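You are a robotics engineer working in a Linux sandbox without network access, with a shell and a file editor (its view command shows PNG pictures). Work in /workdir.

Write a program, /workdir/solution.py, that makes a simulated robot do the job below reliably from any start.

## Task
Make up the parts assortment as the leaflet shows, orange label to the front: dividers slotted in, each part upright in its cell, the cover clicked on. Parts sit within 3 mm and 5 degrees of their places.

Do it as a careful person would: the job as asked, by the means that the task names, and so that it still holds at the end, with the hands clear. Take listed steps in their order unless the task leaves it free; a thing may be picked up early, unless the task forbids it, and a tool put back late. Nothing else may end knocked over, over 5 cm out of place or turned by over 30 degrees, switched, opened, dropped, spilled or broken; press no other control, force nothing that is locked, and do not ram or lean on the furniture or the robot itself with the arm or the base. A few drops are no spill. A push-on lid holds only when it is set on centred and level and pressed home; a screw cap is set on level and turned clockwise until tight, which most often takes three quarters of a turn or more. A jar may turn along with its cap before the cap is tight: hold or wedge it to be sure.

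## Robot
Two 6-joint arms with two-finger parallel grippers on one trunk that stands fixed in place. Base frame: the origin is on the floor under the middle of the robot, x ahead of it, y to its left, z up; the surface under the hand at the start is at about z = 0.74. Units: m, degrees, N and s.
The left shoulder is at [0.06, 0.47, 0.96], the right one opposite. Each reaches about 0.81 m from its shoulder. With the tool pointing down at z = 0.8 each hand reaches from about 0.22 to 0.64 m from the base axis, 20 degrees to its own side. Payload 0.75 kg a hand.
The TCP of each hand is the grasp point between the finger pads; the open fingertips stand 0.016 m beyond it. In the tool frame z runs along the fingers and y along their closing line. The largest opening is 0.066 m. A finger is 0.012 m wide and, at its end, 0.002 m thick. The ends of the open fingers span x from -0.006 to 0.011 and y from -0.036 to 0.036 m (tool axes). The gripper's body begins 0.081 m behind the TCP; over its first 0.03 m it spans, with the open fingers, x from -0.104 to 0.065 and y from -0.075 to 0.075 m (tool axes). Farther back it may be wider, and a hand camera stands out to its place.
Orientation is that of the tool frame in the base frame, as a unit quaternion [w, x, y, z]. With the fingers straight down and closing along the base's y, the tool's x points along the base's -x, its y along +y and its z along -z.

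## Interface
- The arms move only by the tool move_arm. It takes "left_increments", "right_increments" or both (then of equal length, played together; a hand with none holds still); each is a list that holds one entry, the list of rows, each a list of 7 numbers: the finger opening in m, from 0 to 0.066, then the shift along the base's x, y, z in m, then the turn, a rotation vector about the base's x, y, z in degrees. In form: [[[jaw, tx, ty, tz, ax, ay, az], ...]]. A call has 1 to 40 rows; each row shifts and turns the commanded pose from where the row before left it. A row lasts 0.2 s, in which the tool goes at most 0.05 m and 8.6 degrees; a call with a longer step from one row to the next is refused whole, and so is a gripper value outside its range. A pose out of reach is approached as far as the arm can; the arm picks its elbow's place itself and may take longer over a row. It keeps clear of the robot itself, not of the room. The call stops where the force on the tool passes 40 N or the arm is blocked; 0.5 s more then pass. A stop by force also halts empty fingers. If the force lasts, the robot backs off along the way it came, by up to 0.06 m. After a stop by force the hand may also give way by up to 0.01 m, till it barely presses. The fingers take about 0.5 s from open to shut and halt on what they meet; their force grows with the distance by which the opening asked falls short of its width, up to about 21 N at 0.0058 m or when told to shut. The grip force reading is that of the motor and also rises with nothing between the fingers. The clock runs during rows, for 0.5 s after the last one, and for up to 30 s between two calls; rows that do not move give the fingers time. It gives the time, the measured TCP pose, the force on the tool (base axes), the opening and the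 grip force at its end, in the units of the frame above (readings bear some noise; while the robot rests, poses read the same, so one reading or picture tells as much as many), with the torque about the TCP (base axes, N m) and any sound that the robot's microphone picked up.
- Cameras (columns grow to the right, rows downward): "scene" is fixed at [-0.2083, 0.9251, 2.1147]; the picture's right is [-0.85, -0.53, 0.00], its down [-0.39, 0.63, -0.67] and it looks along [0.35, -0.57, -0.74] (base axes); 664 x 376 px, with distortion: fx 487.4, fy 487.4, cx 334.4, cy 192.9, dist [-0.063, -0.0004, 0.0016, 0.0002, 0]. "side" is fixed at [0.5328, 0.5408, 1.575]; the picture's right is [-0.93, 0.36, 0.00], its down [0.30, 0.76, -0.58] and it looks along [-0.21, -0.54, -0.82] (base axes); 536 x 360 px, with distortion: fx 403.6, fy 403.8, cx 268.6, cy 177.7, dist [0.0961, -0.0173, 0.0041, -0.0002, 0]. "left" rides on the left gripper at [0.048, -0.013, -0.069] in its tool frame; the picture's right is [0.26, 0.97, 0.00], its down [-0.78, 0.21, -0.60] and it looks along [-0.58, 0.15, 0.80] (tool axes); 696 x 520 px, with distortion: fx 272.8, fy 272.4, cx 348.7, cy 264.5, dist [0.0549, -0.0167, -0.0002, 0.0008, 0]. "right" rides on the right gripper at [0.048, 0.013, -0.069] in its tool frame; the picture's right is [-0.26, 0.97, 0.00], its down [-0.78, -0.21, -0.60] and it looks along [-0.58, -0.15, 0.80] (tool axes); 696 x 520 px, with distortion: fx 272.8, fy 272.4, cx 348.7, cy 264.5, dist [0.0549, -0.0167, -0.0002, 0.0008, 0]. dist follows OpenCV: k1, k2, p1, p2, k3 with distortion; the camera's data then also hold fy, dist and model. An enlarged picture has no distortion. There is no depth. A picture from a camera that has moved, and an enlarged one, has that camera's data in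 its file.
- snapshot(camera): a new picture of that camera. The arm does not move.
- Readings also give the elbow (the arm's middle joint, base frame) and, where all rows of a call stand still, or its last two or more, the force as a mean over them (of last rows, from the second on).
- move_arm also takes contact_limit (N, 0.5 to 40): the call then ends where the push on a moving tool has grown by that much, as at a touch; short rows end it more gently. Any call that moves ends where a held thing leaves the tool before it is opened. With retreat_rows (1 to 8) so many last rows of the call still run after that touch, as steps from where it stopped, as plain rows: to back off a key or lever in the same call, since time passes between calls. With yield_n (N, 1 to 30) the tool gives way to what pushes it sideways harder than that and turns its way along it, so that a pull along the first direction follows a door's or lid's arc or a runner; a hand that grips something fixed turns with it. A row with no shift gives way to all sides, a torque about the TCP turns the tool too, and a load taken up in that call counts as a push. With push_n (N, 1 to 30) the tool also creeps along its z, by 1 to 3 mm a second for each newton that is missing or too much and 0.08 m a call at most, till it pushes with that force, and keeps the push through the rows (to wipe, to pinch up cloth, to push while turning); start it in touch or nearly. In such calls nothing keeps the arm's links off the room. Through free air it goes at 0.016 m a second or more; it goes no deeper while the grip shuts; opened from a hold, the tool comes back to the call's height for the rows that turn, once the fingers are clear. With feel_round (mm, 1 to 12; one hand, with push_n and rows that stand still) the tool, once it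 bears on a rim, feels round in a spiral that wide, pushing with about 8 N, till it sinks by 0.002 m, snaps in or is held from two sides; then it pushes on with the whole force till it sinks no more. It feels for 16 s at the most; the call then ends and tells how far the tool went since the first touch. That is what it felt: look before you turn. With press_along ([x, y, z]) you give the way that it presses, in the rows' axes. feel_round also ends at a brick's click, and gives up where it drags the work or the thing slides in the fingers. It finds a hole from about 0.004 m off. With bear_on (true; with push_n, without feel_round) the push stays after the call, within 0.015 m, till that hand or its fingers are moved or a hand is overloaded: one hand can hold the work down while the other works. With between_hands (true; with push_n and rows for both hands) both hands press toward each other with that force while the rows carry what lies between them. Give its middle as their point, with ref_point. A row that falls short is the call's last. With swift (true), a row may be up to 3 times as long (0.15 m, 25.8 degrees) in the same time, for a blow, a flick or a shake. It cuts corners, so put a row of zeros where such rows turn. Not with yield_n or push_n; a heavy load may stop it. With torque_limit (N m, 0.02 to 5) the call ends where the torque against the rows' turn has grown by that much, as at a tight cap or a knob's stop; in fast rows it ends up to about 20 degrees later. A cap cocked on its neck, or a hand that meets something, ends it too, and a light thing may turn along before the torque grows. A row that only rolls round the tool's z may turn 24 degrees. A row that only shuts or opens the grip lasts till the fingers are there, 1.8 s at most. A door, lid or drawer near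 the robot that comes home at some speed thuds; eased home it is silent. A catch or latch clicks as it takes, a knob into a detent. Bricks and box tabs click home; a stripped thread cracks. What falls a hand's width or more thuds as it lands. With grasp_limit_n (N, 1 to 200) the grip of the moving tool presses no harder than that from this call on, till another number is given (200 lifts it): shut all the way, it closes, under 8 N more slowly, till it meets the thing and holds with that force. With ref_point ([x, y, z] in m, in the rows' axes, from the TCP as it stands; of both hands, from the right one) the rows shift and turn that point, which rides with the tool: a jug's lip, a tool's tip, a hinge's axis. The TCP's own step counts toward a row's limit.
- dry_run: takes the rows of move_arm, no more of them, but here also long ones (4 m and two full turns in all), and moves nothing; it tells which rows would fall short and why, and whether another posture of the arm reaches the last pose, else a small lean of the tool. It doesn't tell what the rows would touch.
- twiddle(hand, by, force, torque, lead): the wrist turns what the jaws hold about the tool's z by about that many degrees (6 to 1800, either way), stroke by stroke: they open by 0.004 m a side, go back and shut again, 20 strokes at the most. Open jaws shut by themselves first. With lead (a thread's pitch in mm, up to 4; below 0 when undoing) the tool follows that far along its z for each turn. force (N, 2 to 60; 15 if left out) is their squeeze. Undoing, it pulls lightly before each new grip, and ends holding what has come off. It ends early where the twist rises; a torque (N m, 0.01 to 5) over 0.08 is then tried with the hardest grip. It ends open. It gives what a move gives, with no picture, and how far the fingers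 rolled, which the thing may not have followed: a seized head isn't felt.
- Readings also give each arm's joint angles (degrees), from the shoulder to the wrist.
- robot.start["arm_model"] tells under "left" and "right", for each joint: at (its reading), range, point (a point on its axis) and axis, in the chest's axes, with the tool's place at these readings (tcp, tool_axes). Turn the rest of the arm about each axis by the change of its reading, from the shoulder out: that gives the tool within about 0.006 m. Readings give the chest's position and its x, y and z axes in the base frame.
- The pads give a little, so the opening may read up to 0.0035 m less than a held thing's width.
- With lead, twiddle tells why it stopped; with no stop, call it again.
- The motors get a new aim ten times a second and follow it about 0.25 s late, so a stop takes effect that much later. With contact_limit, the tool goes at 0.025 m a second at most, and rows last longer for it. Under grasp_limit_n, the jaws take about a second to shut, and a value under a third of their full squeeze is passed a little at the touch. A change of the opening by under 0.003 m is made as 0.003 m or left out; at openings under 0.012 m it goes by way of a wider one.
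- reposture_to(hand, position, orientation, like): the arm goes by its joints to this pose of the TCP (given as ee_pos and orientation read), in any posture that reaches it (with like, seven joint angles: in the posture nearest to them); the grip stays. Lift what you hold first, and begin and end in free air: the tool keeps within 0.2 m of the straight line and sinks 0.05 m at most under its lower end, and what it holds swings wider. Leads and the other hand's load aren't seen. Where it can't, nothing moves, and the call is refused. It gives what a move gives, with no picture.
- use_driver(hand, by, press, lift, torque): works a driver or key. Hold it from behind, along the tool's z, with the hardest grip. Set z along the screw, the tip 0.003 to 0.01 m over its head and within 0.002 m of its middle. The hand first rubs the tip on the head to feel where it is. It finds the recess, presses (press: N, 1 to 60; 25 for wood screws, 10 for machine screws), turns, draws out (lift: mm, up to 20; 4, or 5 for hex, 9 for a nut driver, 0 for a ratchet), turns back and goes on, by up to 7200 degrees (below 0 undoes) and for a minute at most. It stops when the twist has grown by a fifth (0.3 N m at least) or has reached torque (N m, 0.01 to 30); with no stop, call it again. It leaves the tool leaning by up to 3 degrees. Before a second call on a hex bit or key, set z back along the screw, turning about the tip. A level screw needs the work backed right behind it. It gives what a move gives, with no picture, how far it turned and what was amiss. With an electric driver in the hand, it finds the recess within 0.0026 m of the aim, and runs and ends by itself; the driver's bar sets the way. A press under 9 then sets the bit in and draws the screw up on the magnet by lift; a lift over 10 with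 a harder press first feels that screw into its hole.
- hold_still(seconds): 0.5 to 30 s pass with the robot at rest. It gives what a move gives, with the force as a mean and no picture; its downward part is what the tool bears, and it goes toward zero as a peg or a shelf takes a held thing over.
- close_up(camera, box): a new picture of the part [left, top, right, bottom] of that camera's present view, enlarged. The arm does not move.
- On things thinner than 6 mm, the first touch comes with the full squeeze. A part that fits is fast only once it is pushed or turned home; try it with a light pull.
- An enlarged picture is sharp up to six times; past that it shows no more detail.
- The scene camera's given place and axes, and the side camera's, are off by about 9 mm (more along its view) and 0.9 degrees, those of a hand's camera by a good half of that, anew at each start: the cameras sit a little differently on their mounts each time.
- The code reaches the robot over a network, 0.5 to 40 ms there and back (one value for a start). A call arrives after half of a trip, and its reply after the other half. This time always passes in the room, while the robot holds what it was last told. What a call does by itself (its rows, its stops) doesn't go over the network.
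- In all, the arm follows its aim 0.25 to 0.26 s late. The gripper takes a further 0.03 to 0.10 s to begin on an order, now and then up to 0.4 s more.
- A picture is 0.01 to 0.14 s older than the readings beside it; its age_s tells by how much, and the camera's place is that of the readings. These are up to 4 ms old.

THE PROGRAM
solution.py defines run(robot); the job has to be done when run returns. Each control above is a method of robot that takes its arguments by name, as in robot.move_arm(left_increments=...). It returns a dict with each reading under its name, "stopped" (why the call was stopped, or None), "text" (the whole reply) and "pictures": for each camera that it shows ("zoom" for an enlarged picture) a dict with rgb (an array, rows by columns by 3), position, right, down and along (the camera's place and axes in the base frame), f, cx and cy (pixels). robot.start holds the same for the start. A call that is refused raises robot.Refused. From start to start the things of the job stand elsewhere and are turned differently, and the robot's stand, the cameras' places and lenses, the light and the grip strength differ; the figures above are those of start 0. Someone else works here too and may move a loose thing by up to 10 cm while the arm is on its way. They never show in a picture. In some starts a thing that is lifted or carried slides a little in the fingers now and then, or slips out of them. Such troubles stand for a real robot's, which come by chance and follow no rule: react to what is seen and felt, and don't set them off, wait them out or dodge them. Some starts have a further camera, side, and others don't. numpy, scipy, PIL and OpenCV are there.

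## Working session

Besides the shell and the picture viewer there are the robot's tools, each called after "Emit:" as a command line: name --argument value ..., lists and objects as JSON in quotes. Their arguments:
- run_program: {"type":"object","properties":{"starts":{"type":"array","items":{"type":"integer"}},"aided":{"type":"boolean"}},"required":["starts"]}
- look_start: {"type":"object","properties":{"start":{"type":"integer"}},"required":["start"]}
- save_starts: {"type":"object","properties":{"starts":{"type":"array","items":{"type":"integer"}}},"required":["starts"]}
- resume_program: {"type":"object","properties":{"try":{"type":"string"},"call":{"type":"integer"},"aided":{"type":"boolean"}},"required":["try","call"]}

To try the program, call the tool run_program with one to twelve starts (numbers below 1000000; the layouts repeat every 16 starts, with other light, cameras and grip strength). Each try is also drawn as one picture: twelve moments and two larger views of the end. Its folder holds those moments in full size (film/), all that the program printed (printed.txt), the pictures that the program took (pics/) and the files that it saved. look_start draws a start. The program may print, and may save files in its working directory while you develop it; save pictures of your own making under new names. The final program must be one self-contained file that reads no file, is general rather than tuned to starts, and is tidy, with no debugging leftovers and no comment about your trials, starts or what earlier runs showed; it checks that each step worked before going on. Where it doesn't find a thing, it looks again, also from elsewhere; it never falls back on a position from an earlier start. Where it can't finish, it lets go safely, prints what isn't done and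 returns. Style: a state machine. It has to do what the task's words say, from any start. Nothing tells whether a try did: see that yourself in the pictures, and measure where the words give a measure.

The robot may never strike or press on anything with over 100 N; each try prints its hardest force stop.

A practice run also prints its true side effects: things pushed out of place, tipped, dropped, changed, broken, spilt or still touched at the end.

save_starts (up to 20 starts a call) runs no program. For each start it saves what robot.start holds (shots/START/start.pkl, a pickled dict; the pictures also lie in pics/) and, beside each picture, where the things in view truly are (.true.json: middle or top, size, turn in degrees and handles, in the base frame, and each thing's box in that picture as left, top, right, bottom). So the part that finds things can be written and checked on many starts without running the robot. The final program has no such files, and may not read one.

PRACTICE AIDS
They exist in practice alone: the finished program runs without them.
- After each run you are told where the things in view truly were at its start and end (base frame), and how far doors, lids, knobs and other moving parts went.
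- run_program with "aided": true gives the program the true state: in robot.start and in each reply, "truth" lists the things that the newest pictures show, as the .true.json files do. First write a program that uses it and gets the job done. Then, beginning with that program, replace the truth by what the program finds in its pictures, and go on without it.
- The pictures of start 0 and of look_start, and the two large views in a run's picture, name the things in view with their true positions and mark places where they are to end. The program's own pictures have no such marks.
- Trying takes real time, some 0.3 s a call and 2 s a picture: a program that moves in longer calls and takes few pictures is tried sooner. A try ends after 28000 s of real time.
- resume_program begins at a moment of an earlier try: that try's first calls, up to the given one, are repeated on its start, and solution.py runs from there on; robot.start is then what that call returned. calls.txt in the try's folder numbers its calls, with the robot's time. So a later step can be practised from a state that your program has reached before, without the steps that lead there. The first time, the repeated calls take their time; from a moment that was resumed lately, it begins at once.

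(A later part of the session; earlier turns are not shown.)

```bash
cd /workdir; cat src/10* src/20*
```

```text
"""Makes up the parts assortment: case, dividers, nine parts, cover.

Every thing is modelled as a few coloured convex solids. The hand cameras measure poses by fitting the
edges of these models, which also corrects the arms' own readings. A state machine works through the
leaflet's steps and looks at the result of each one before it goes on.
Units are metres and degrees; the solids are written in millimetres.
"""
import collections
import functools
import itertools

import cv2
import numpy as np
from scipy import ndimage
from scipy.linalg import block_diag
from scipy.spatial import ConvexHull, cKDTree
from scipy.spatial.transform import Rotation

TABLE_Z = 0.74
UP = np.array([0.0, 0.0, 1.0])


# ---------------------------------------------------------------------------------------------- poses

def pose(position=(0, 0, 0), rotation=None):
    T = np.eye(4)
    T[:3, 3] = position
    if rotation is not None:
        T[:3, :3] = rotation
    return T


def turn(axis, degrees):
    """Rotation matrix about the axis 0, 1 or 2."""
    c, s = np.cos(np.radians(degrees)), np.sin(np.radians(degrees))
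    i, j = (axis + 1) % 3, (axis + 2) % 3
    R = np.eye(3)
    R[i, i], R[i, j], R[j, i], R[j, j] = c, -s, s, c
    return R


def tool_axes(yaw, pitch):
    """Fingers down, leaning by pitch so that they point towards the direction yaw."""
    return turn(2, yaw) @ turn(1, 180 - pitch)


def inverse(T):
    return pose(-T[:3, :3].T @ T[:3, 3], T[:3, :3].T)


def apply(T, points):
    return np.asarray(points) @ T[:3, :3].T + T[:3, 3]


def rotation_vector(R):
    return Rotation.from_matrix(R).as_rotvec(degrees=True)


def rotation_matrix(vector):
    return Rotation.from_rotvec(vector, degrees=True).as_matrix()


def wrap(angle, period=360.0):
    return (angle + period / 2) % period - period / 2


def yaw_of(T):
    return np.degrees(np.arctan2(T[1, 0] - T[0, 1], T[0, 0] + T[1, 1]))


def tilt_of(T):
    return np.degrees(np.arccos(np.clip(T[2, 2], -1, 1)))


def standing(x, y, yaw=0.0, z=TABLE_Z):
    return pose((x, y, z), turn(2, yaw))


def shifted(T, offset):
    return pose(offset) @ T


def lifted(T, height):
    return shifted(T, height * UP)


def moved(T, twist):
    """T shifted by twist[:3] and turned about its own origin by twist[3:] (radians), in outer axes."""
    return pose(T[:3, 3] + twist[:3], rotation_matrix(np.degrees(twist[3:])) @ T[:3, :3])


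def twist_between(A, B):
    return np.r_[B[:3, 3] - A[:3, 3], np.radians(rotation_vector(B[:3, :3] @ A[:3, :3].T))]


def blend(A, B, share):
    return moved(A, share * twist_between(A, B))


def spread(shift=0.0, tilt=0.0, slide=0.0, spin=0.0):
    """Covariance of a twist: shift (m) and tilt (degrees) on all axes, more slide and spin on the table."""
    flat, about_z = np.hypot(shift, slide), np.hypot(tilt, spin)
    return np.diag(np.r_[flat, flat, shift, np.radians([tilt, tilt, about_z])] ** 2)


def spread_in(T, shifts, turns):
    """Covariance of a twist with these deviations along and about the axes of T."""
    axes = block_diag(T[:3, :3], T[:3, :3])
    return axes @ np.diag(np.r_[shifts, np.radians(turns)] ** 2) @ axes.T


def distance(A, B):
    """How far two poses are apart, seen from above."""
    return np.linalg.norm(A[:2, 3] - B[:2, 3])


def unit(v):
    return v / np.maximum(np.linalg.norm(v, axis=-1, keepdims=True), 1e-12)


# --------------------------------------------------------------------------------------------- solids

def block(x0, x1, y0, y1, z0, z1):
    return np.array(list(itertools.product((x0, x1), (y0, y1), (z0, z1))), float)


def prism(outline, half_thickness):
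    """An outline in x and z, drawn out along y."""
    return np.array([(x, y, z) for x, z in outline for y in (-half_thickness, half_thickness)], float)


def lathe(*profile, sides=24, at=(0, 0)):
    """A convex solid of revolution through the (radius, height) pairs."""
    a = np.arange(sides) * 2 * np.pi / sides
    return np.array([(at[0] + r * np.cos(t), at[1] + r * np.sin(t), z) for r, z in profile for t in a])


def disc(radius, z0, z1, **options):
    return lathe((radius, z0), (radius, z1), **options)


def capped(radius, z0, z1, rounding):
    """A cylinder whose upper edge is rounded."""
    arc = np.radians([0, 30, 60, 90])
    return lathe((radius, z0), *zip(radius - rounding * (1 - np.cos(arc)), z1 - rounding * (1 - np.sin(arc))))


def bar(x, y, z0, z1, rounding):
    """A block of half sizes x and y whose upright and upper edges are rounded."""
    corner = capped(rounding, z0, z1, rounding)[::2]
    corner = corner[(corner[:, :2] > -1e-9).all(axis=1)] + (x - rounding, y - rounding, 0)
    return np.unique(np.concatenate([corner * (i, j, 1) for i in (-1, 1) for j in (-1, 1)]).round(6), axis=0)


class Shape:
    """Coloured convex solids, with their faces and edges."""

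    def __init__(self, solids):
        points, planes, edges, faces, self.first, self.solid = [], [], [], [], [], []
        for number, (corners, _) in enumerate(solids):
            hull = ConvexHull(corners)
            same = np.abs(hull.equations[:, None] - hull.equations).max(axis=2) < 1e-5
            kept, face = np.unique(same.argmax(axis=1), return_inverse=True)
            for i, triangle in enumerate(hull.simplices):
                for k, j in enumerate(hull.neighbors[i]):
                    if i < j and face[i] != face[j]:
                        edges.append(np.delete(triangle, k) + len(points))
                        faces.append((face[i] + len(planes), face[j] + len(planes)))
            self.first.append(len(planes))
            self.solid += [number] * len(kept)
            planes += list(hull.equations[kept])
            points += list(corners)
        self.points = np.array(points) / 1000
        self.normals, self.offsets = np.array(planes)[:, :3], np.array(planes)[:, 3] / 1000
        self.edges, self.faces, self.solid = np.array(edges), np.array(faces), np.array(self.solid)
        self.crease = np.sum(self.normals[self.faces[:, 0]] * self.normals[self.faces[:, 1]], axis=1) < 0.8
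        self.colours = np.array([colour for _, colour in solids], float)
        self.low, self.high = self.points.min(axis=0), self.points.max(axis=0)
        self.middle = (self.low + self.high) / 2
        self.radius = np.linalg.norm(self.points - self.middle, axis=1).max()

    def cast(self, origin, rays):
        """Distance to the first face that each unit ray meets (inf for none), and that face."""
        depth, face = np.full(len(rays), np.inf), np.zeros(len(rays), int)
        towards = self.middle - origin
        near = np.flatnonzero(towards @ towards - (rays @ towards) ** 2 < self.radius ** 2)
        if len(near):
            slope = (rays[near] @ self.normals.T).astype(np.float32)
            slope[slope == 0] = 1e-9
            t = -(self.normals @ origin + self.offsets).astype(np.float32) / slope
            entries = np.where(slope < 0, t, -np.inf)
            enter = np.maximum.reduceat(entries, self.first, axis=1)
            leave = np.minimum.reduceat(np.where(slope > 0, t, np.inf), self.first, axis=1)
            enter[(enter > leave) | (enter < 0)] = np.inf
            depth[near] = enter.min(axis=1)
            face[near] = np.where(self.solid == enter.argmin(axis=1)[:, None], entries, -np.inf).argmax(axis=1)
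        return depth, face

    def from_above(self, rotation, step, margin=0.0):
        """A grid round the turned shape's middle: its uppermost points (NaN beside the shape) and their colours."""
        middle = rotation @ self.middle
        reach = np.abs(self.points @ rotation.T - middle).max(axis=0) + margin
        axes = [step * np.arange(-int(r / step), int(r / step) + 1) for r in reach[:2]]
        grid, eye = middle + np.stack(np.meshgrid(*axes, 0, indexing="ij"), axis=-1)[:, :, 0], middle + 10 * UP
        rays = unit(grid - eye).reshape(-1, 3)
        depth, face = self.cast(eye @ rotation, rays @ rotation)
        points = eye + np.where(np.isfinite(depth), depth, np.nan)[:, None] * rays
        return points.reshape(grid.shape), self.colours[self.solid[face]].reshape(grid.shape)

    def cloud(self):
        """Points on the edges and upper faces, for collision tests."""
        start, end = self.points[self.edges].transpose(1, 0, 2)
        counts = (np.linalg.norm(end - start, axis=1) / 0.003).astype(int) + 2
        top = self.from_above(np.eye(3), 0.005)[0]
        points = np.concatenate([np.linspace(*line) for line in zip(start, end, counts)] + [top[np.isfinite(top[..., 0])]])
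        return points[np.unique(np.rint(points / 0.003), axis=0, return_index=True)[1]]

    def clearance(self, points):
        """A lower bound of each point's distance from the solids, below zero inside."""
        return np.maximum.reduceat(points @ self.normals.T + self.offsets, self.first, axis=1).min(axis=1)

    def edge_points(self, eye, spacing):
        """Points and directions along the creases and outlines that face the eye."""
        front = (self.normals @ eye + self.offsets > 0)[self.faces]
        edges = self.edges[(front[:, 0] != front[:, 1]) | (self.crease & front[:, 0])]
        start, span = self.points[edges[:, 0]], self.points[edges[:, 1]] - self.points[edges[:, 0]]
        ends = np.cumsum(np.linalg.norm(span, axis=1))
        marks = np.arange(spacing / 2, ends[-1], spacing)
        which = np.searchsorted(ends, marks)
        share = 1 - (ends[which] - marks) / np.linalg.norm(span[which], axis=1)
        self.sampled = edges[which], share
        return start[which] + share[:, None] * span[which], unit(span[which])


# --------------------------------------------------------------------------------------------- things

TABLE_BLUE, MIRROR = (100, 130, 170), (170, 225, 300)
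GREY, WHITE, STEEL, DARK, BLACK = (190, 192, 192), (225, 230, 235), (205, 210, 215), (60, 60, 58), (38, 38, 40)
ORANGE, WOOD = (220, 120, 50), (195, 170, 118)
FLOOR, LEDGE, RIM = 0.004, 0.014, 0.024
PAD, PITCHES = np.array([0.002, 0.0, 0.008]), (0, 7, 14, 21, 28, 35, 42, 49, 56)
INNER, WALL, OUTER, SLOT = (81.0, 75.0), (83.6, 77.6), (88.4, 82.4), (27.5, 25.5)


def case_solids():
    """The long axis is x, and the label is on the side that faces -y."""
    solids = [block(-INNER[0], INNER[0], -INNER[1], INNER[1], 2.5, 4)]
    rib = [(1.8, 4), (1.8, 21), (3.3, 24), (5, 24), (5, 4)]
    for quarter in range(4):
        a, b = quarter % 2, 1 - quarter % 2
        pieces = [block(-OUTER[a], OUTER[a], WALL[b], OUTER[b], 2.5, 14), block(-WALL[a], WALL[a], INNER[b], WALL[b], 2.5, 24)]
        for slot, side in itertools.product((-SLOT[a], SLOT[a]), (-1, 1)):
            pieces.append(prism([(slot + side * x, z) for x, z in rib], 1.5) + (0, INNER[b] - 1.5, 0))
        solids += [piece @ turn(2, 90 * quarter).T for piece in pieces]
    return [(solid, GREY) for solid in solids]


def divider_solids(white):
    """White dividers are notched from above, orange ones from below."""
    end, a, b = INNER[not white] - 0.5, SLOT[not white] - 1.9, SLOT[not white] + 1.9
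    mouth, neck, back = (20, 18, 0) if white else (0, 2, 20)
    middle = [(side * x, z) for side in (-1, 1) for x, z in ((a, back), (a, neck), (a - 1.3, mouth))]
    bridge = [(a, back), (b, back), (b, 10), (a, 10)]
    wing = [(b, back), (b, neck), (b + 1.3, mouth), (end, 20), (end, 2), (end - 2, 0)]
    outlines = [middle] + [[(side * x, z) for x, z in outline] for outline in (bridge, wing) for side in (-1, 1)]
    return [(prism(outline, 1.6), WHITE if white else ORANGE) for outline in outlines]


def capacitor_solids(body, seal, height):
    terminals = [(disc(2.8, height + z0, height + z1, sides=10, at=(x, 0)), colour)
                 for x in (-7, 7) for z0, z1, colour in ((0, 3.2, (110, 110, 100)), (3.2, 3.7, STEEL))]
    return body + [(disc(seal, height - 1, height + 0.2), DARK)] + terminals


def heat_sink_solids():
    fins = [(block(x - 0.93, x + 0.93, -18, 18, z0, z1), colour) for x in np.linspace(-17.1, 17.1, 7)
            for z0, z1, colour in ((4.6, 34.8, (126, 88, 34)), (34.8, 35, (205, 170, 48)))]
    return [(block(-18, 18, -18, 18, 0, 4.6), (120, 85, 25))] + fins


def finger_solids(opening):
    """Both fingers in the tool frame."""
    tip, root = block(-2.7, 7.2, 0.2, 1.9, 16.3, 16.3), block(-27.2, 22.7, 6.6, 28.8, -55, -55)
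    finger, knuckle = np.concatenate([tip[::2], root[::2]]), block(0, 26, 5, 27.5, -61, -43.5)
    return [((solid + (0, 500 * opening, 0)) * (1, side, 1), (5, 5, 5)) for solid in (finger, knuckle) for side in (1, -1)]


@functools.lru_cache(maxsize=64)
def gripper_shape(opening):
    """The fingers, the camera and the gripper's body in the tool frame."""
    housing = [block(-32, 26, -75, 75, -81, -55), block(36, 65, -26, 26, -81, -57), block(-110, 65, -75, 75, -160, -81)]
    return Shape(finger_solids(opening) + [(solid, BLACK) for solid in housing])


def placed_solids(solids, T):
    return [(corners @ T[:3, :3].T + 1000 * T[:3, 3], colour) for corners, colour in solids]


class Thing:
    """A thing of the job: how it looks, how it is gripped, where it belongs and what is known of it.

    `period` is the turn that leaves it looking the same (0: any). Each of the `holds` is a point for the pads,
    the direction of the tool, the width there and how askew that is. `seat` is its pose in the case. `T` is its
    pose as last seen, and `base` is the case or the stand if it rests on one of them.
    """

    def __init__(self, name, kind, solids, period, holds=(), seat=None, unseen=()):
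        self.name, self.kind, self.solids, self.period, self.seat = name, kind, solids, period, seat
        self.shape = Shape(solids)
        self.body = Shape(solids + list(unseen)) if unseen else self.shape
        self.turns = np.array([standing(0, 0, yaw, 0) for yaw in range(0, 360, period or 15)])
        grips = [(pose(np.divide(point, 1000), tool_axes(yaw + flip, pitch)) @ pose(-PAD), width / 1000,
                  (pitch / 30) ** 2 + abs(skew) / 3) for point, yaw, width, skew in holds for flip in (0, 180) for pitch in PITCHES]
        self.grips, self.widths, self.costs = map(np.array, zip(*grips)) if grips else ((), (), ())
        self.T, self.base, self.found, self.seated, self.tries = standing(0, 0), None, False, False, 0

    @property
    def middle(self):
        return apply(self.T, self.shape.middle)


def part(name, column, row, height, widths, solids, period=0):
    """Columns count from the left and rows from the back, with the label at the front."""
    seat = standing((column - 1) * SLOT[0] / 500, (1 - row) * SLOT[1] / 500, z=FLOOR)
    if np.isscalar(widths):
        holds = [((0, 0, height), yaw, widths, 0) for yaw in range(0, 180, 15)]
    else:
        holds = [((0, 0, height), yaw + skew, width + abs(skew) / 3, skew) for yaw, width in widths.items() for skew in range(-24, 25, 12)]
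    return Thing(name, "part", solids, period, holds, seat)


def divider(white, side):
    seat = standing(0, side * SLOT[1] / 1000, 0, FLOOR) if white else standing(side * SLOT[0] / 1000, 0, 90, FLOOR)
    return Thing("white divider" if white else "orange divider", "divider", divider_solids(white), 180, [((0, 0, 18), 0, 3, 0)], seat)


def empty_case():
    holds = [((x, side * (INNER[1] + 1.3), 22.5), 0, 2.5, 0) for x in (-55, 0, 55) for side in (-1, 1)]
    holds += [((side * (INNER[0] + 1.3), y, 22.5), 90, 2.5, 0) for y in (-51, 0, 51) for side in (-1, 1)]
    return Thing("case", "case", case_solids(), 180, holds)


def leaflet():
    """The things that go into the case, in the leaflet's order."""
    dividers = [divider(white, side) for white in (True, False) for side in (1, -1)]
    parts = [
        part("yellow transformer", 2, 0, 31, {0: 36, 90: 41}, period=180, solids=[
            (bar(13.9, 18, 1.8, 36.6, 2), (250, 225, 70)), (block(-20.5, 20.5, -7.9, 7.9, 0, 35.7), (80, 100, 130)),
            (block(-20.5, 20.5, -7.9, 7.9, 35.7, 36), (127, 128, 130))]),
        part("red spool", 1, 0, 30, 38, [
            (disc(19, 0, 3.1), BLACK), (disc(17.2, 3.1, 32.9), (235, 42, 42)), (disc(19, 32.9, 36), (218, 55, 50)),
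            (disc(5, 35, 36.2, sides=16), DARK)]),
        part("silver capacitor", 0, 0, 33, 35, period=180, solids=capacitor_solids(
            [(disc(17.5, 0, 42.4), MIRROR), (capped(17.5, 42.3, 43.9, 1.5), STEEL)], 14.7, 43.9)),
        part("pink capacitor", 2, 1, 29, 33, period=180, solids=capacitor_solids(
            [(capped(16.6, 0, 38.3, 1.5), (235, 105, 165))], 13.5, 38.3)),
        part("copper choke", 1, 1, 26, 34, [
            (disc(17.5, 0, 4.5), DARK), (disc(16.85, 4.5, 33.4), (134, 76, 44)), (disc(16.85, 33.4, 33.7), (200, 110, 42)),
            (disc(9.9, 33.7, 36.3), (102, 102, 102))]),
        part("green lamp", 0, 1, 28, 34, [
            (disc(16.1, 0, 19.8), BLACK), (disc(17.25, 19.8, 23.8), MIRROR), (disc(17.25, 23.8, 24.1), STEEL),
            (capped(16.1, 24.1, 42.3, 5.7), (40, 198, 75))]),
        part("gold heat sink", 0, 2, 30.5, {0: 36, 90: 36}, heat_sink_solids(), period=180),
        part("cream rheostat", 1, 2, 24, 38, [
            (capped(19.15, 0, 30, 1.6), (245, 245, 228)), (disc(5.3, 30, 35.8), (205, 170, 60)),
            (disc(2.9, 35.8, 45.6, sides=12), (190, 190, 190))]),
        part("black knob", 2, 2, 26, 31, [
            (lathe((20.1, 0), (20.1, 1.7), (19.1, 3), (15.7, 6)), BLACK), (capped(15.7, 1.7, 33.8, 1), BLACK),
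            (disc(11.2, 33, 34.1), (172, 168, 160))])]
    cover = Thing("cover", "cover", [(bar(35, 7.05, 49, 71, 3), (165, 172, 178))], 180, [((0, 0, 62), 0, 14, 0)],
                  standing(0, 0, z=LEDGE), unseen=[(block(-87.5, 87.5, -81.5, 81.5, 0, 49), TABLE_BLUE)])
    return dividers + parts + [cover]


GROOVES = [standing(0, y, z=0.004) for y in (-0.0495, -0.0165, 0.0165, 0.0495)]
STAND = [(block(-45.1, 45.1, -62.1, 62.1, 0, 11), WOOD)]
LABEL = Shape([(block(-48, 48, -OUTER[1] - 0.2, -OUTER[1], 3.5, 13), ORANGE)])
CASE = Shape(case_solids())
DECK = Shape([(block(-200, 168, -600, 600, 770, 836), DARK)])  # the plate on which the arms stand
```

```bash
cd /workdir; cat src/30* src/35* src/40*
```

```text
# --------------------------------------------------------------------------------------------- vision

def opponent(rgb):
    """Log brightness and two log colour ratios: differences of these ignore exposure and colour cast."""
    mix = np.float32([[0.25, 0.25, 0.25], [0.7, 0, -0.7], [-0.5, 1, -0.5]])
    return np.log(np.asarray(rgb, np.float32) + 20) @ mix.T


def trace(bodies, eye, rays):
    """Depth, expected colour and body number (-1: the table) along rays from the eye."""
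    depth = np.where(rays[:, 2] < -1e-3, (TABLE_Z - eye[2]) / np.minimum(rays[:, 2], -1e-3), 9.0)
    colour, owner = np.tile(np.float64(TABLE_BLUE), (len(rays), 1)), np.full(len(rays), -1)
    for number, (shape, T) in enumerate(bodies):
        reach, face = shape.cast(apply(inverse(T), eye), rays @ T[:3, :3])
        hit = reach < np.where(owner < 0, np.inf, depth)
        light = 0.5 + 0.5 * np.clip(shape.normals[face[hit]] @ T[2, :3], 0, 1)
        depth[hit], owner[hit] = reach[hit], number
        colour[hit] = shape.colours[shape.solid[face[hit]]] * light[:, None]
    return depth, colour, owner


class View:
    """A picture without distortion and the pose of its camera (x right, y down, z along)."""

    def __init__(self, picture, camera=None):
        self.focal = np.array([picture["f"], picture.get("fy", picture["f"])], float)
        self.centre = np.array([picture["cx"], picture["cy"]], float)
        self.rgb, self.border = np.ascontiguousarray(picture["rgb"]), 4
        if picture.get("dist") is not None:
            K = np.array([[self.focal[0], 0, self.centre[0]], [0, self.focal[1], self.centre[1]], [0, 0, 1]])
            maps = cv2.initUndistortRectifyMap(K, np.array(picture["dist"], float), None, K, self.rgb.shape[1::-1], cv2.CV_32FC1)
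            self.rgb = cv2.remap(self.rgb, *maps, cv2.INTER_LINEAR, borderMode=cv2.BORDER_REPLICATE)
            self.border = 16
        axes = np.array([picture["right"], picture["down"], picture["along"]], float).T
        self.camera = pose(picture["position"], Rotation.from_matrix(axes).as_matrix()) if camera is None else camera
        self.size = np.array(self.rgb.shape[1::-1])
        self.tones = opponent(cv2.GaussianBlur(self.rgb.astype(np.float32), (0, 0), 0.8))

    def tints(self):
        """The tones as they would be if the table had its usual colour."""
        tones = self.tones[::4, ::4].reshape(-1, 3)
        table = tones[(tones[:, 1] < -0.12) & (tones[:, 0] > 3)]
        return self.tones - (np.median(table, axis=0) - opponent(TABLE_BLUE) if len(table) > 200 else 0)

    def hidden(self):
        """A mask of what the fingers hide."""
        mask, (shape, tool) = np.zeros(self.size[::-1], np.uint8), self.fingers
        for corners in apply(tool, shape.points).reshape(-1, 8, 3):
            cv2.fillConvexPoly(mask, cv2.convexHull(np.clip(self.pixels(corners), -3e4, 3e4).astype(np.int32)), 255)
        return cv2.dilate(mask, np.ones((7, 7)))

    @property
    def eye(self):
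        return self.camera[:3, 3]

    def pixels(self, points):
        local = apply(inverse(self.camera), points)
        return local[..., :2] / np.maximum(local[..., 2:], 1e-4) * self.focal + self.centre

    def rays(self, pixels):
        flat = (np.asarray(pixels, float) - self.centre) / self.focal
        return unit(np.concatenate([flat, np.ones_like(flat[..., :1])], axis=-1) @ self.camera[:3, :3].T)

    def on_plane(self, pixels, z):
        rays = self.rays(pixels)
        return self.eye + rays * (z - self.eye[2]) / np.minimum(rays[..., 2:], -1e-3)

    def shows(self, pixels):
        return np.all((pixels >= self.border) & (pixels < self.size - self.border), axis=-1)

    def sample(self, pixels, image=None):
        """Interpolated values at an array (rows, columns, 2) of pixels."""
        image = self.tones if image is None else image
        return cv2.remap(image, pixels.astype(np.float32), None, cv2.INTER_LINEAR, borderMode=cv2.BORDER_REPLICATE)


class Outline:
    """The edges of a shape that a view should show, with the colour step expected across each."""

    def __init__(self, view, shape, T, others, count):
        eye = apply(inverse(T), view.eye)
        scale = view.focal[0] / np.linalg.norm(eye - shape.middle)
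        local, along = shape.edge_points(eye, 5 / scale)
        points = apply(T, local)
        pixels = view.pixels(points)
        index = np.flatnonzero(view.shows(pixels))
        index = index[np.linspace(0, len(index) - 1, min(len(index), 3 * count)).astype(int)]
        points, pixels = points[index], pixels[index]
        tangent = unit(view.pixels(points + 1e-4 * along[index] @ T[:3, :3].T) - pixels)
        normal = tangent[:, ::-1] * (1, -1)
        rays = view.rays(np.concatenate([pixels + 0.7 * normal, pixels - 0.7 * normal]))
        depth, colour, owner = (a.reshape(2, len(index), *a.shape[1:])
                                for a in trace([(shape, T)] + others, view.eye, rays))
        step = opponent(colour[0]) - opponent(colour[1])
        reach = np.linalg.norm(points - view.eye, axis=1)
        front = np.where(depth[0] < depth[1], owner[0], owner[1])
        keep = np.flatnonzero((np.abs(depth - reach).min(axis=0) < 0.0006 + 3 / scale) & (front <= 0)
                              & (depth.min(axis=0) > reach - 0.0006 - 3 / scale)
                              & (np.linalg.norm(step, axis=1) > 0.12))
        self.view, self.T, self.index = view, T, index[keep]
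        self.points, self.pixels, self.normal, self.step = points[keep], pixels[keep], normal[keep], unit(step[keep])

    def jacobian(self):
        """Pixels that each point moves across its edge for a unit twist of the shape."""
        axes = self.view.camera[:3, :3]
        local = (self.points - self.view.eye) @ axes
        gain = self.normal * self.view.focal / local[:, 2:]
        push = np.c_[gain, -np.sum(gain * local[:, :2], axis=1) / local[:, 2]] @ axes.T
        return np.c_[push, np.cross(self.points - self.T[:3, 3], push)]

    def candidates(self, reach):
        """Offsets and strengths of the best matching edges within reach pixels of each point."""
        offsets = np.arange(-reach - 2, reach + 3)
        line = self.pixels[:, None] + offsets[:, None] * self.normal[:, None]
        aside = 1.5 * (self.normal[:, ::-1] * (1, -1))[:, None]
        profile = sum(self.view.sample(line + k * aside) for k in (-1, 0, 1)) / 3
        slope = (profile[:, 2:] - profile[:, :-2]) / 2
        match = np.einsum("ijk,ik->ij", slope, self.step)
        left, middle, right = match[:, :-2], match[:, 1:-1], match[:, 2:]
        likeness = middle / (np.linalg.norm(slope[:, 1:-1], axis=2) + 1e-6)
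        strength = np.tanh((middle / 0.03) ** 2) * np.clip(2 * likeness, 0, 1) * (middle > left) * (middle >= right)
        place = offsets[2:-2] + np.clip(0.5 * (left - right) / np.minimum(left - 2 * middle + right, -1e-9), -1, 1)
        best = np.argsort(-strength * (1 + 0.2 * np.tanh(middle / 0.1)), axis=1)[:, :2 + reach // 12]
        return np.take_along_axis(place, best, 1), np.take_along_axis(strength, best, 1)

    def best_shifts(self, reach, most):
        """The shifts in the picture, within reach pixels, at which the outline as a whole matches best."""
        stride = max(2.0, reach / 22)
        smooth = cv2.GaussianBlur(self.view.tones, (0, 0), 0.8 * stride)
        slopes = np.dstack([np.gradient(smooth, axis=1), np.gradient(smooth, axis=0)]) * stride
        steps = np.arange(-reach, reach + 1e-6, stride)
        shifts = np.stack(np.meshgrid(steps, steps), axis=-1)
        few = slice(None, None, max(1, len(self.pixels) // 150))
        where = np.rint(self.pixels[few, None] + shifts.reshape(-1, 2)).astype(int)
        inside = self.view.shows(where)
        where *= inside[..., None]
        wanted = (self.normal[few, :, None] * self.step[few, None]).reshape(-1, 6).astype(np.float32)
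        match = np.einsum("ijk,ik->ij", slopes[where[..., 1], where[..., 0]], wanted)
        score = (np.tanh(match / 0.08) * inside).mean(axis=0).reshape(shifts.shape[:2])
        peaks = score == ndimage.maximum_filter(score, 5)
        order = np.argsort(-score[peaks])[:most]
        return shifts[peaks][order][score[peaks][order] >= 0.6 * score.max()]


class Fit:
    """The pose of a shape that best explains the edges in views taken from one place.

    The guess may be wrong by a twist of covariance `spread`. `score` is the share of the expected edges
    that were found, `weight` the inverse covariance of the measured pose.
    """

    def __init__(self, views, shape, guess, spread, others=(), enough=0.85):
        self.views, self.shape, self.guess, self.others = views, shape, guess, list(others)
        self.root = np.linalg.cholesky(spread + 1e-10 * np.eye(6))
        self.random = np.random.default_rng(0)
        self.T, self.score, self.weight, self.points = guess, 0.0, np.zeros((6, 6)), 0
        starts = self.starts(spread)
        for start, reach in starts + [(None, 22), (None, 14)] * bool(starts):
            T, score, weight, points = self.refine(self.T if start is None else start, reach)
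            if score > self.score:
                self.T, self.score, self.weight, self.points = T, score, weight, points
            if score > enough:
                break

    def starts(self, spread):
        """Poses to refine, with how many pixels their edges may be off: the guess, shifted to its best matches."""
        outline = Outline(self.views[0], self.shape, self.guess, self.others, 200)
        if len(outline.points) < 15:
            return []
        view, middle, J = outline.view, outline.points.mean(axis=0), outline.jacobian()
        motion = np.c_[np.eye(3), -np.cross(np.eye(3), middle - self.guess[:3, 3])]
        gain = (view.pixels(middle + 1e-4 * np.eye(3)) - view.pixels(middle)).T / 1e-4 @ motion
        scatter = gain @ spread @ gain.T
        far = min(2.5 * np.sqrt(np.linalg.eigvalsh(scatter)[-1]), 0.45 * view.size[1])
        follow = spread @ gain.T @ np.linalg.inv(scatter + np.eye(2))
        rest = spread if far < 12 else spread - follow @ gain @ spread
        reach = int(np.clip(3.5 * np.sqrt(np.sum(J @ rest * J) / len(J)), 10, 48))
        if far < 12:
            return [(self.guess, reach)]
        starts = []
        for shift in outline.best_shifts(far, 3):
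            T = self.guess
            for _ in range(3):
                seen = view.pixels(apply(T @ inverse(self.guess), middle)) - view.pixels(middle)
                T = moved(T, follow @ (shift - seen))
            starts.append((T, reach))
        return starts

    def refine(self, T, reach):
        for stage in [r for r in (reach, reach * 2 // 3, reach // 3) if r > 7] + [7, 4]:
            outlines = [Outline(view, self.shape, T, self.others, 200 if stage > 7 else 500) for view in self.views]
            outlines = [outline for outline in outlines if len(outline.points)]
            if sum(len(outline.points) for outline in outlines) < 15:
                return T, 0.0, None, 0
            jacobian = np.concatenate([outline.jacobian() for outline in outlines])
            place, strength = map(np.concatenate, zip(*(outline.candidates(stage) for outline in outlines)))
            twist, found = self.align(T, jacobian, place, strength, stage)
            T = moved(T, twist)
        return T, found.mean(), min(1.0, 60 / len(found)) * (jacobian.T * found) @ jacobian, len(found)

    def align(self, T, jacobian, place, strength, reach):
        """The twist that puts most points on a candidate edge, annealed from many random beginnings."""
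        J, tries = jacobian @ self.root, 1 if reach <= 4 else 2 * reach
        so_far = np.linalg.solve(self.root, twist_between(self.guess, T))
        scatter = np.linalg.inv(J.T @ J / len(J) / (0.25 * reach) ** 2 + np.eye(6))
        u = self.random.standard_normal((tries, 6)) @ np.linalg.cholesky(scatter).T
        u[0] = 0
        finest = max(0.8, reach / 20)
        products = (J[:, :, None] * J[:, None]).reshape(-1, 36)
        for width in np.geomspace(0.3 * reach, finest, 8):
            miss = (place - (u @ J.T)[..., None]).astype(np.float32)
            pull = strength * np.exp(-0.5 * (miss / np.float32(width)) ** 2)
            pull *= strength.max(axis=1)[:, None] / (pull.sum(axis=2, keepdims=True) + 0.1)
            trust = min(1.0, 60 / len(J)) / max(width / 2, 1.0) ** 2
            normal = trust * (pull.sum(axis=2) @ products).reshape(-1, 6, 6) + np.eye(6)
            u = u + np.linalg.solve(normal, (trust * (pull * miss).sum(axis=2) @ J - u - so_far)[..., None])[..., 0]
        found = (strength * np.exp(-0.5 * ((place - (u @ J.T)[..., None]) / (2 * finest)) ** 2)).max(axis=2)
        best = np.argmax(found.mean(axis=1) - 0.004 * np.sum((u + so_far) ** 2, axis=1))
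        return self.root @ u[best], found[best]


def likeness(seen, wanted):
    """How well tones match, from 0 to 1. Hue counts most, as shadow and glare change brightness and saturation."""
    miss, vivid = seen - wanted, np.linalg.norm(wanted[..., 1:], axis=-1)
    paler = np.sum(miss[..., 1:] * unit(wanted[..., 1:]), axis=-1) ** 2
    hue = np.sum(miss[..., 1:] ** 2, axis=-1) - paler
    return np.exp(-0.5 * (miss[..., 0] ** 2 / 0.4 ** 2 + paler / (0.15 + 0.4 * vivid) ** 2 + hue / (0.15 + 0.05 * vivid) ** 2))


def blueness(tones):
    """How much tones look like the table's, in light or in shadow."""
    return np.clip(-tones[..., 1] / 0.15 - 0.3, 0, 1) * np.clip(2 - np.abs(tones[..., 2]) / 0.15, 0, 1)


def colour_match(view, shape, T, others=(), judge=likeness):
    """The share of the shape's visible surface that has the expected colour, and the share that is visible."""
    corners = np.clip(view.pixels(apply(T, shape.points)), -view.size / 2, 1.5 * view.size)
    pixels = np.stack(np.meshgrid(*np.linspace(corners.min(axis=0), corners.max(axis=0), 40).T), axis=-1)
    rays = view.rays(pixels.reshape(-1, 2))
    whole = np.isfinite(shape.cast(apply(inverse(T), view.eye), rays @ T[:3, :3])[0])
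    _, colour, owner = trace([(shape, T), *others], view.eye, rays)
    seen = (owner == 0) & view.shows(pixels).ravel()
    if not seen.any():
        return 0.0, 0.0
    match = judge(view.sample(pixels, view.tints).reshape(-1, 3)[seen], opponent(colour[seen]))
    return match.mean(), seen.sum() / max(whole.sum(), 1)


def suggestions(view, shape, attitudes, area, most=3):
    """Where in the area (x0, x1, y0, y1) the shape's colours are seen with the table round them.

    The attitudes are the poses to try. Returns pairs of a score and a pose, the best first.
    """
    step = 0.003 if shape.radius < 0.06 else 0.005
    xy = np.stack(np.meshgrid(np.arange(*area[:2], step), np.arange(*area[2:], step), indexing="ij"), axis=-1)

    @functools.cache
    def matches(height, colour):
        """A map, seen from above, of how well the picture matches a colour at this height."""
        pixels = view.pixels(np.dstack([xy, np.full(xy.shape[:2], height)]))
        tones, shown = view.sample(pixels, view.tints), view.shows(pixels) & (view.sample(pixels, view.hidden) == 0)
        return np.where(shown, likeness(tones, opponent(colour)) if colour else blueness(tones), 0.25).astype(np.float32)

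    def mean_over(mask, height, colour=None):
        return cv2.filter2D(matches(height, colour), -1, np.float32(mask / mask.sum()), borderType=cv2.BORDER_CONSTANT)

    found = []
    for attitude in attitudes:
        points, colours = shape.from_above(attitude[:3, :3], step, margin=0.014)
        on = np.isfinite(points[..., 2])
        height, gap = round(attitude[2, 3] + np.median(points[on, 2]), 3), ndimage.distance_transform_edt(~on) * step
        patches = [(on & (colours == colour).all(axis=2), tuple(colour)) for colour in np.unique(colours[on], axis=0)]
        logs = [np.log(0.05 + mean_over(mask, height, colour)) for mask, colour in patches]
        score = np.exp(np.average(logs, axis=0, weights=[mask.sum() for mask, _ in patches]))
        score *= 0.3 + 0.7 * mean_over((gap > 0.004) & (gap < 0.013), height)
        peaks = np.argwhere((score == ndimage.maximum_filter(score, 9)) & (score > 0.25))
        middle = apply(attitude, shape.middle)[:2]
        found += [(score[i, j], shifted(attitude, np.r_[xy[i, j] - middle, 0])) for i, j in peaks]
    best = []
    for score, T in sorted(found, key=lambda pair: -pair[0]):
        if len(best) < most and all(np.linalg.norm(apply(T, shape.middle) - apply(B, shape.middle)) > 0.03 for _, B in best):
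            best.append((score, T))
    return best


# ------------------------------------------------------------------------------------------------ arm

UPPER_ARM, FOREARM, HAND = np.array([0.06, 0.0, 0.3]), 0.3, 0.2
JOINT_AXES = (2, 1, 1, 0, 1, 0)
JOINT_LOW, JOINT_HIGH = np.array([-120, -60, 28, -110, 22, -165]), np.array([120, 66, 165, 110, 118, 165])
TOOL_ON_WRIST = pose((HAND, 0, 0), turn(1, 90))
OPEN = 0.066


class Chain:
    """The kinematics of one arm: waist, shoulder, elbow, forearm roll, wrist pitch and wrist roll."""

    def __init__(self, shoulder):
        self.shoulder = np.array(shoulder, float)

    def frames(self, joints):
        links = (self.shoulder, (0, 0, 0), UPPER_ARM, (FOREARM, 0, 0), (0, 0, 0), (0, 0, 0))
        frames = [np.eye(4)]
        for link, axis, angle in zip(links, JOINT_AXES, joints - (0, 0, 90, 0, 0, 0)):
            frames.append(frames[-1] @ pose(link, turn(axis, angle)))
        return frames[1:]

    def forward(self, joints):
        return self.frames(joints)[-1] @ TOOL_ON_WRIST

    def solve(self, tool):
        """The joints for a tool pose or an array of them, elbow up; a pose too far away gives a straight elbow."""
        hand = tool @ inverse(TOOL_ON_WRIST)
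        x, y, z = np.moveaxis(hand[..., :3, 3] - self.shoulder, -1, 0)
        upper, kink = np.linalg.norm(UPPER_ARM), np.arctan2(UPPER_ARM[0], UPPER_ARM[2])
        bend = np.arccos(np.clip((x * x + y * y + z * z - upper ** 2 - FOREARM ** 2) / (2 * upper * FOREARM), -1, 1))
        lean = np.arctan2(np.hypot(x, y), z) - np.arctan2(FOREARM * np.sin(bend), upper + FOREARM * np.cos(bend))
        arm = np.degrees(np.stack([np.arctan2(y, x), lean - kink, bend + kink], axis=-1))
        forearm = Rotation.from_euler("ZY", (arm @ [[1, 0], [0, 1], [0, 1]] - (0, 90)).reshape(-1, 2), degrees=True)
        M = forearm.inv().as_matrix().reshape(hand[..., :3, :3].shape) @ hand[..., :3, :3]
        wrist = [np.arctan2(M[..., 1, 0], -M[..., 2, 0]), np.arccos(np.clip(M[..., 0, 0], -1, 1)),
                 np.arctan2(M[..., 0, 1], M[..., 0, 2])]
        return np.concatenate([arm, np.degrees(np.stack(wrist, axis=-1))], axis=-1)


class Drive:
    """Moves one arm's joints to wanted readings, making up for their sag and friction."""

    def __init__(self, robot, side):
        self.robot, self.side, self.reply = robot, side, robot.start
        self.chain = Chain((0.06, 0.47 if side == "left" else -0.47, 0.96))
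        self.sag = np.array([0.0, -1.1, -0.45, 0.0, -0.2, 0.0])
        self.play = np.array([0.27, 0.75, 0.4, 0.2, 0.2, 0.2])
        self.way, self.jaw = np.zeros(6), OPEN
        self.reply = robot.reposture_to(hand=side, position=self.read("ee_pos"), orientation=self.read("orientation"),
                                        like=self.read("joint angles"))
        self.command = self.tool_reading(robot.start)

    def read(self, name):
        return self.reply[f"{self.side}_{name}"]

    def tool_reading(self, reply):
        w, x, y, z = reply[self.side + "_orientation"]
        return pose(reply[self.side + "_ee_pos"], Rotation.from_quat([x, y, z, w]).as_matrix())

    @property
    def joints(self):
        return self.chain.solve(self.tool_reading(self.reply))

    def send(self, commands, **options):
        """Plays commanded poses as rows. Returns why they were cut short, or None."""
        rows = []
        for command in commands:
            step = twist_between(self.command, command)
            step[3:] = np.degrees(step[3:])
            count = int(max(np.linalg.norm(step[:3]) / 0.048, np.linalg.norm(step[3:]) / 8.4)) + 1
            rows += [[float(self.jaw), *(step / count).tolist()]] * count
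            self.command = command
        for first in range(0, len(rows), 40):
            self.reply = self.robot.move_arm(**{self.side + "_increments": [rows[first:first + 40]]}, **options)
            stopped = self.reply["stopped"] or ("out of reach" if "out of reach" in self.reply["text"] else None)
            if stopped:
                self.command = self.tool_reading(self.reply)
                return stopped
        return None

    def follow(self, path, free=True, **options):
        """Leads the joints through a path. In free air the lag that is left teaches sag and play."""
        start = self.joints
        last, aim, active, commands = start.copy(), self.chain.solve(self.command), np.zeros(6, bool), []
        for joints in path:
            moving = np.abs(joints - last) > (0.04, 0.04, 0.06, 0.15, 0.15, 0.12)
            self.way[moving], last[moving] = np.sign(joints - last)[moving], joints[moving]
            active |= moving
            aim = np.where(active, joints + self.sag + self.way * self.play, aim)
            commands.append(self.chain.forward(aim))
        if free:
            commands += [commands[-1]] * 2 + [self.chain.forward(aim - 0.8 * active * self.way * self.play * (1, 1, 1, 0, 0, 0))]
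        stopped = self.send(commands, **options)
        if free and not stopped:
            miss = np.clip(path[-1] - self.joints, -1.5, 1.5) * active
            self.sag += 0.45 * miss
            self.play[:3] += 0.06 * (miss * self.way)[:3]
        return stopped

    def relax(self):
        """Takes the push off the joints where they stand."""
        return self.send([self.chain.forward(self.joints + self.sag)] * 2)

    def set_jaw(self, opening, rows=2, **options):
        self.jaw = float(np.clip(opening, 0.0, OPEN))
        return self.send([self.command] * rows, **options)
```

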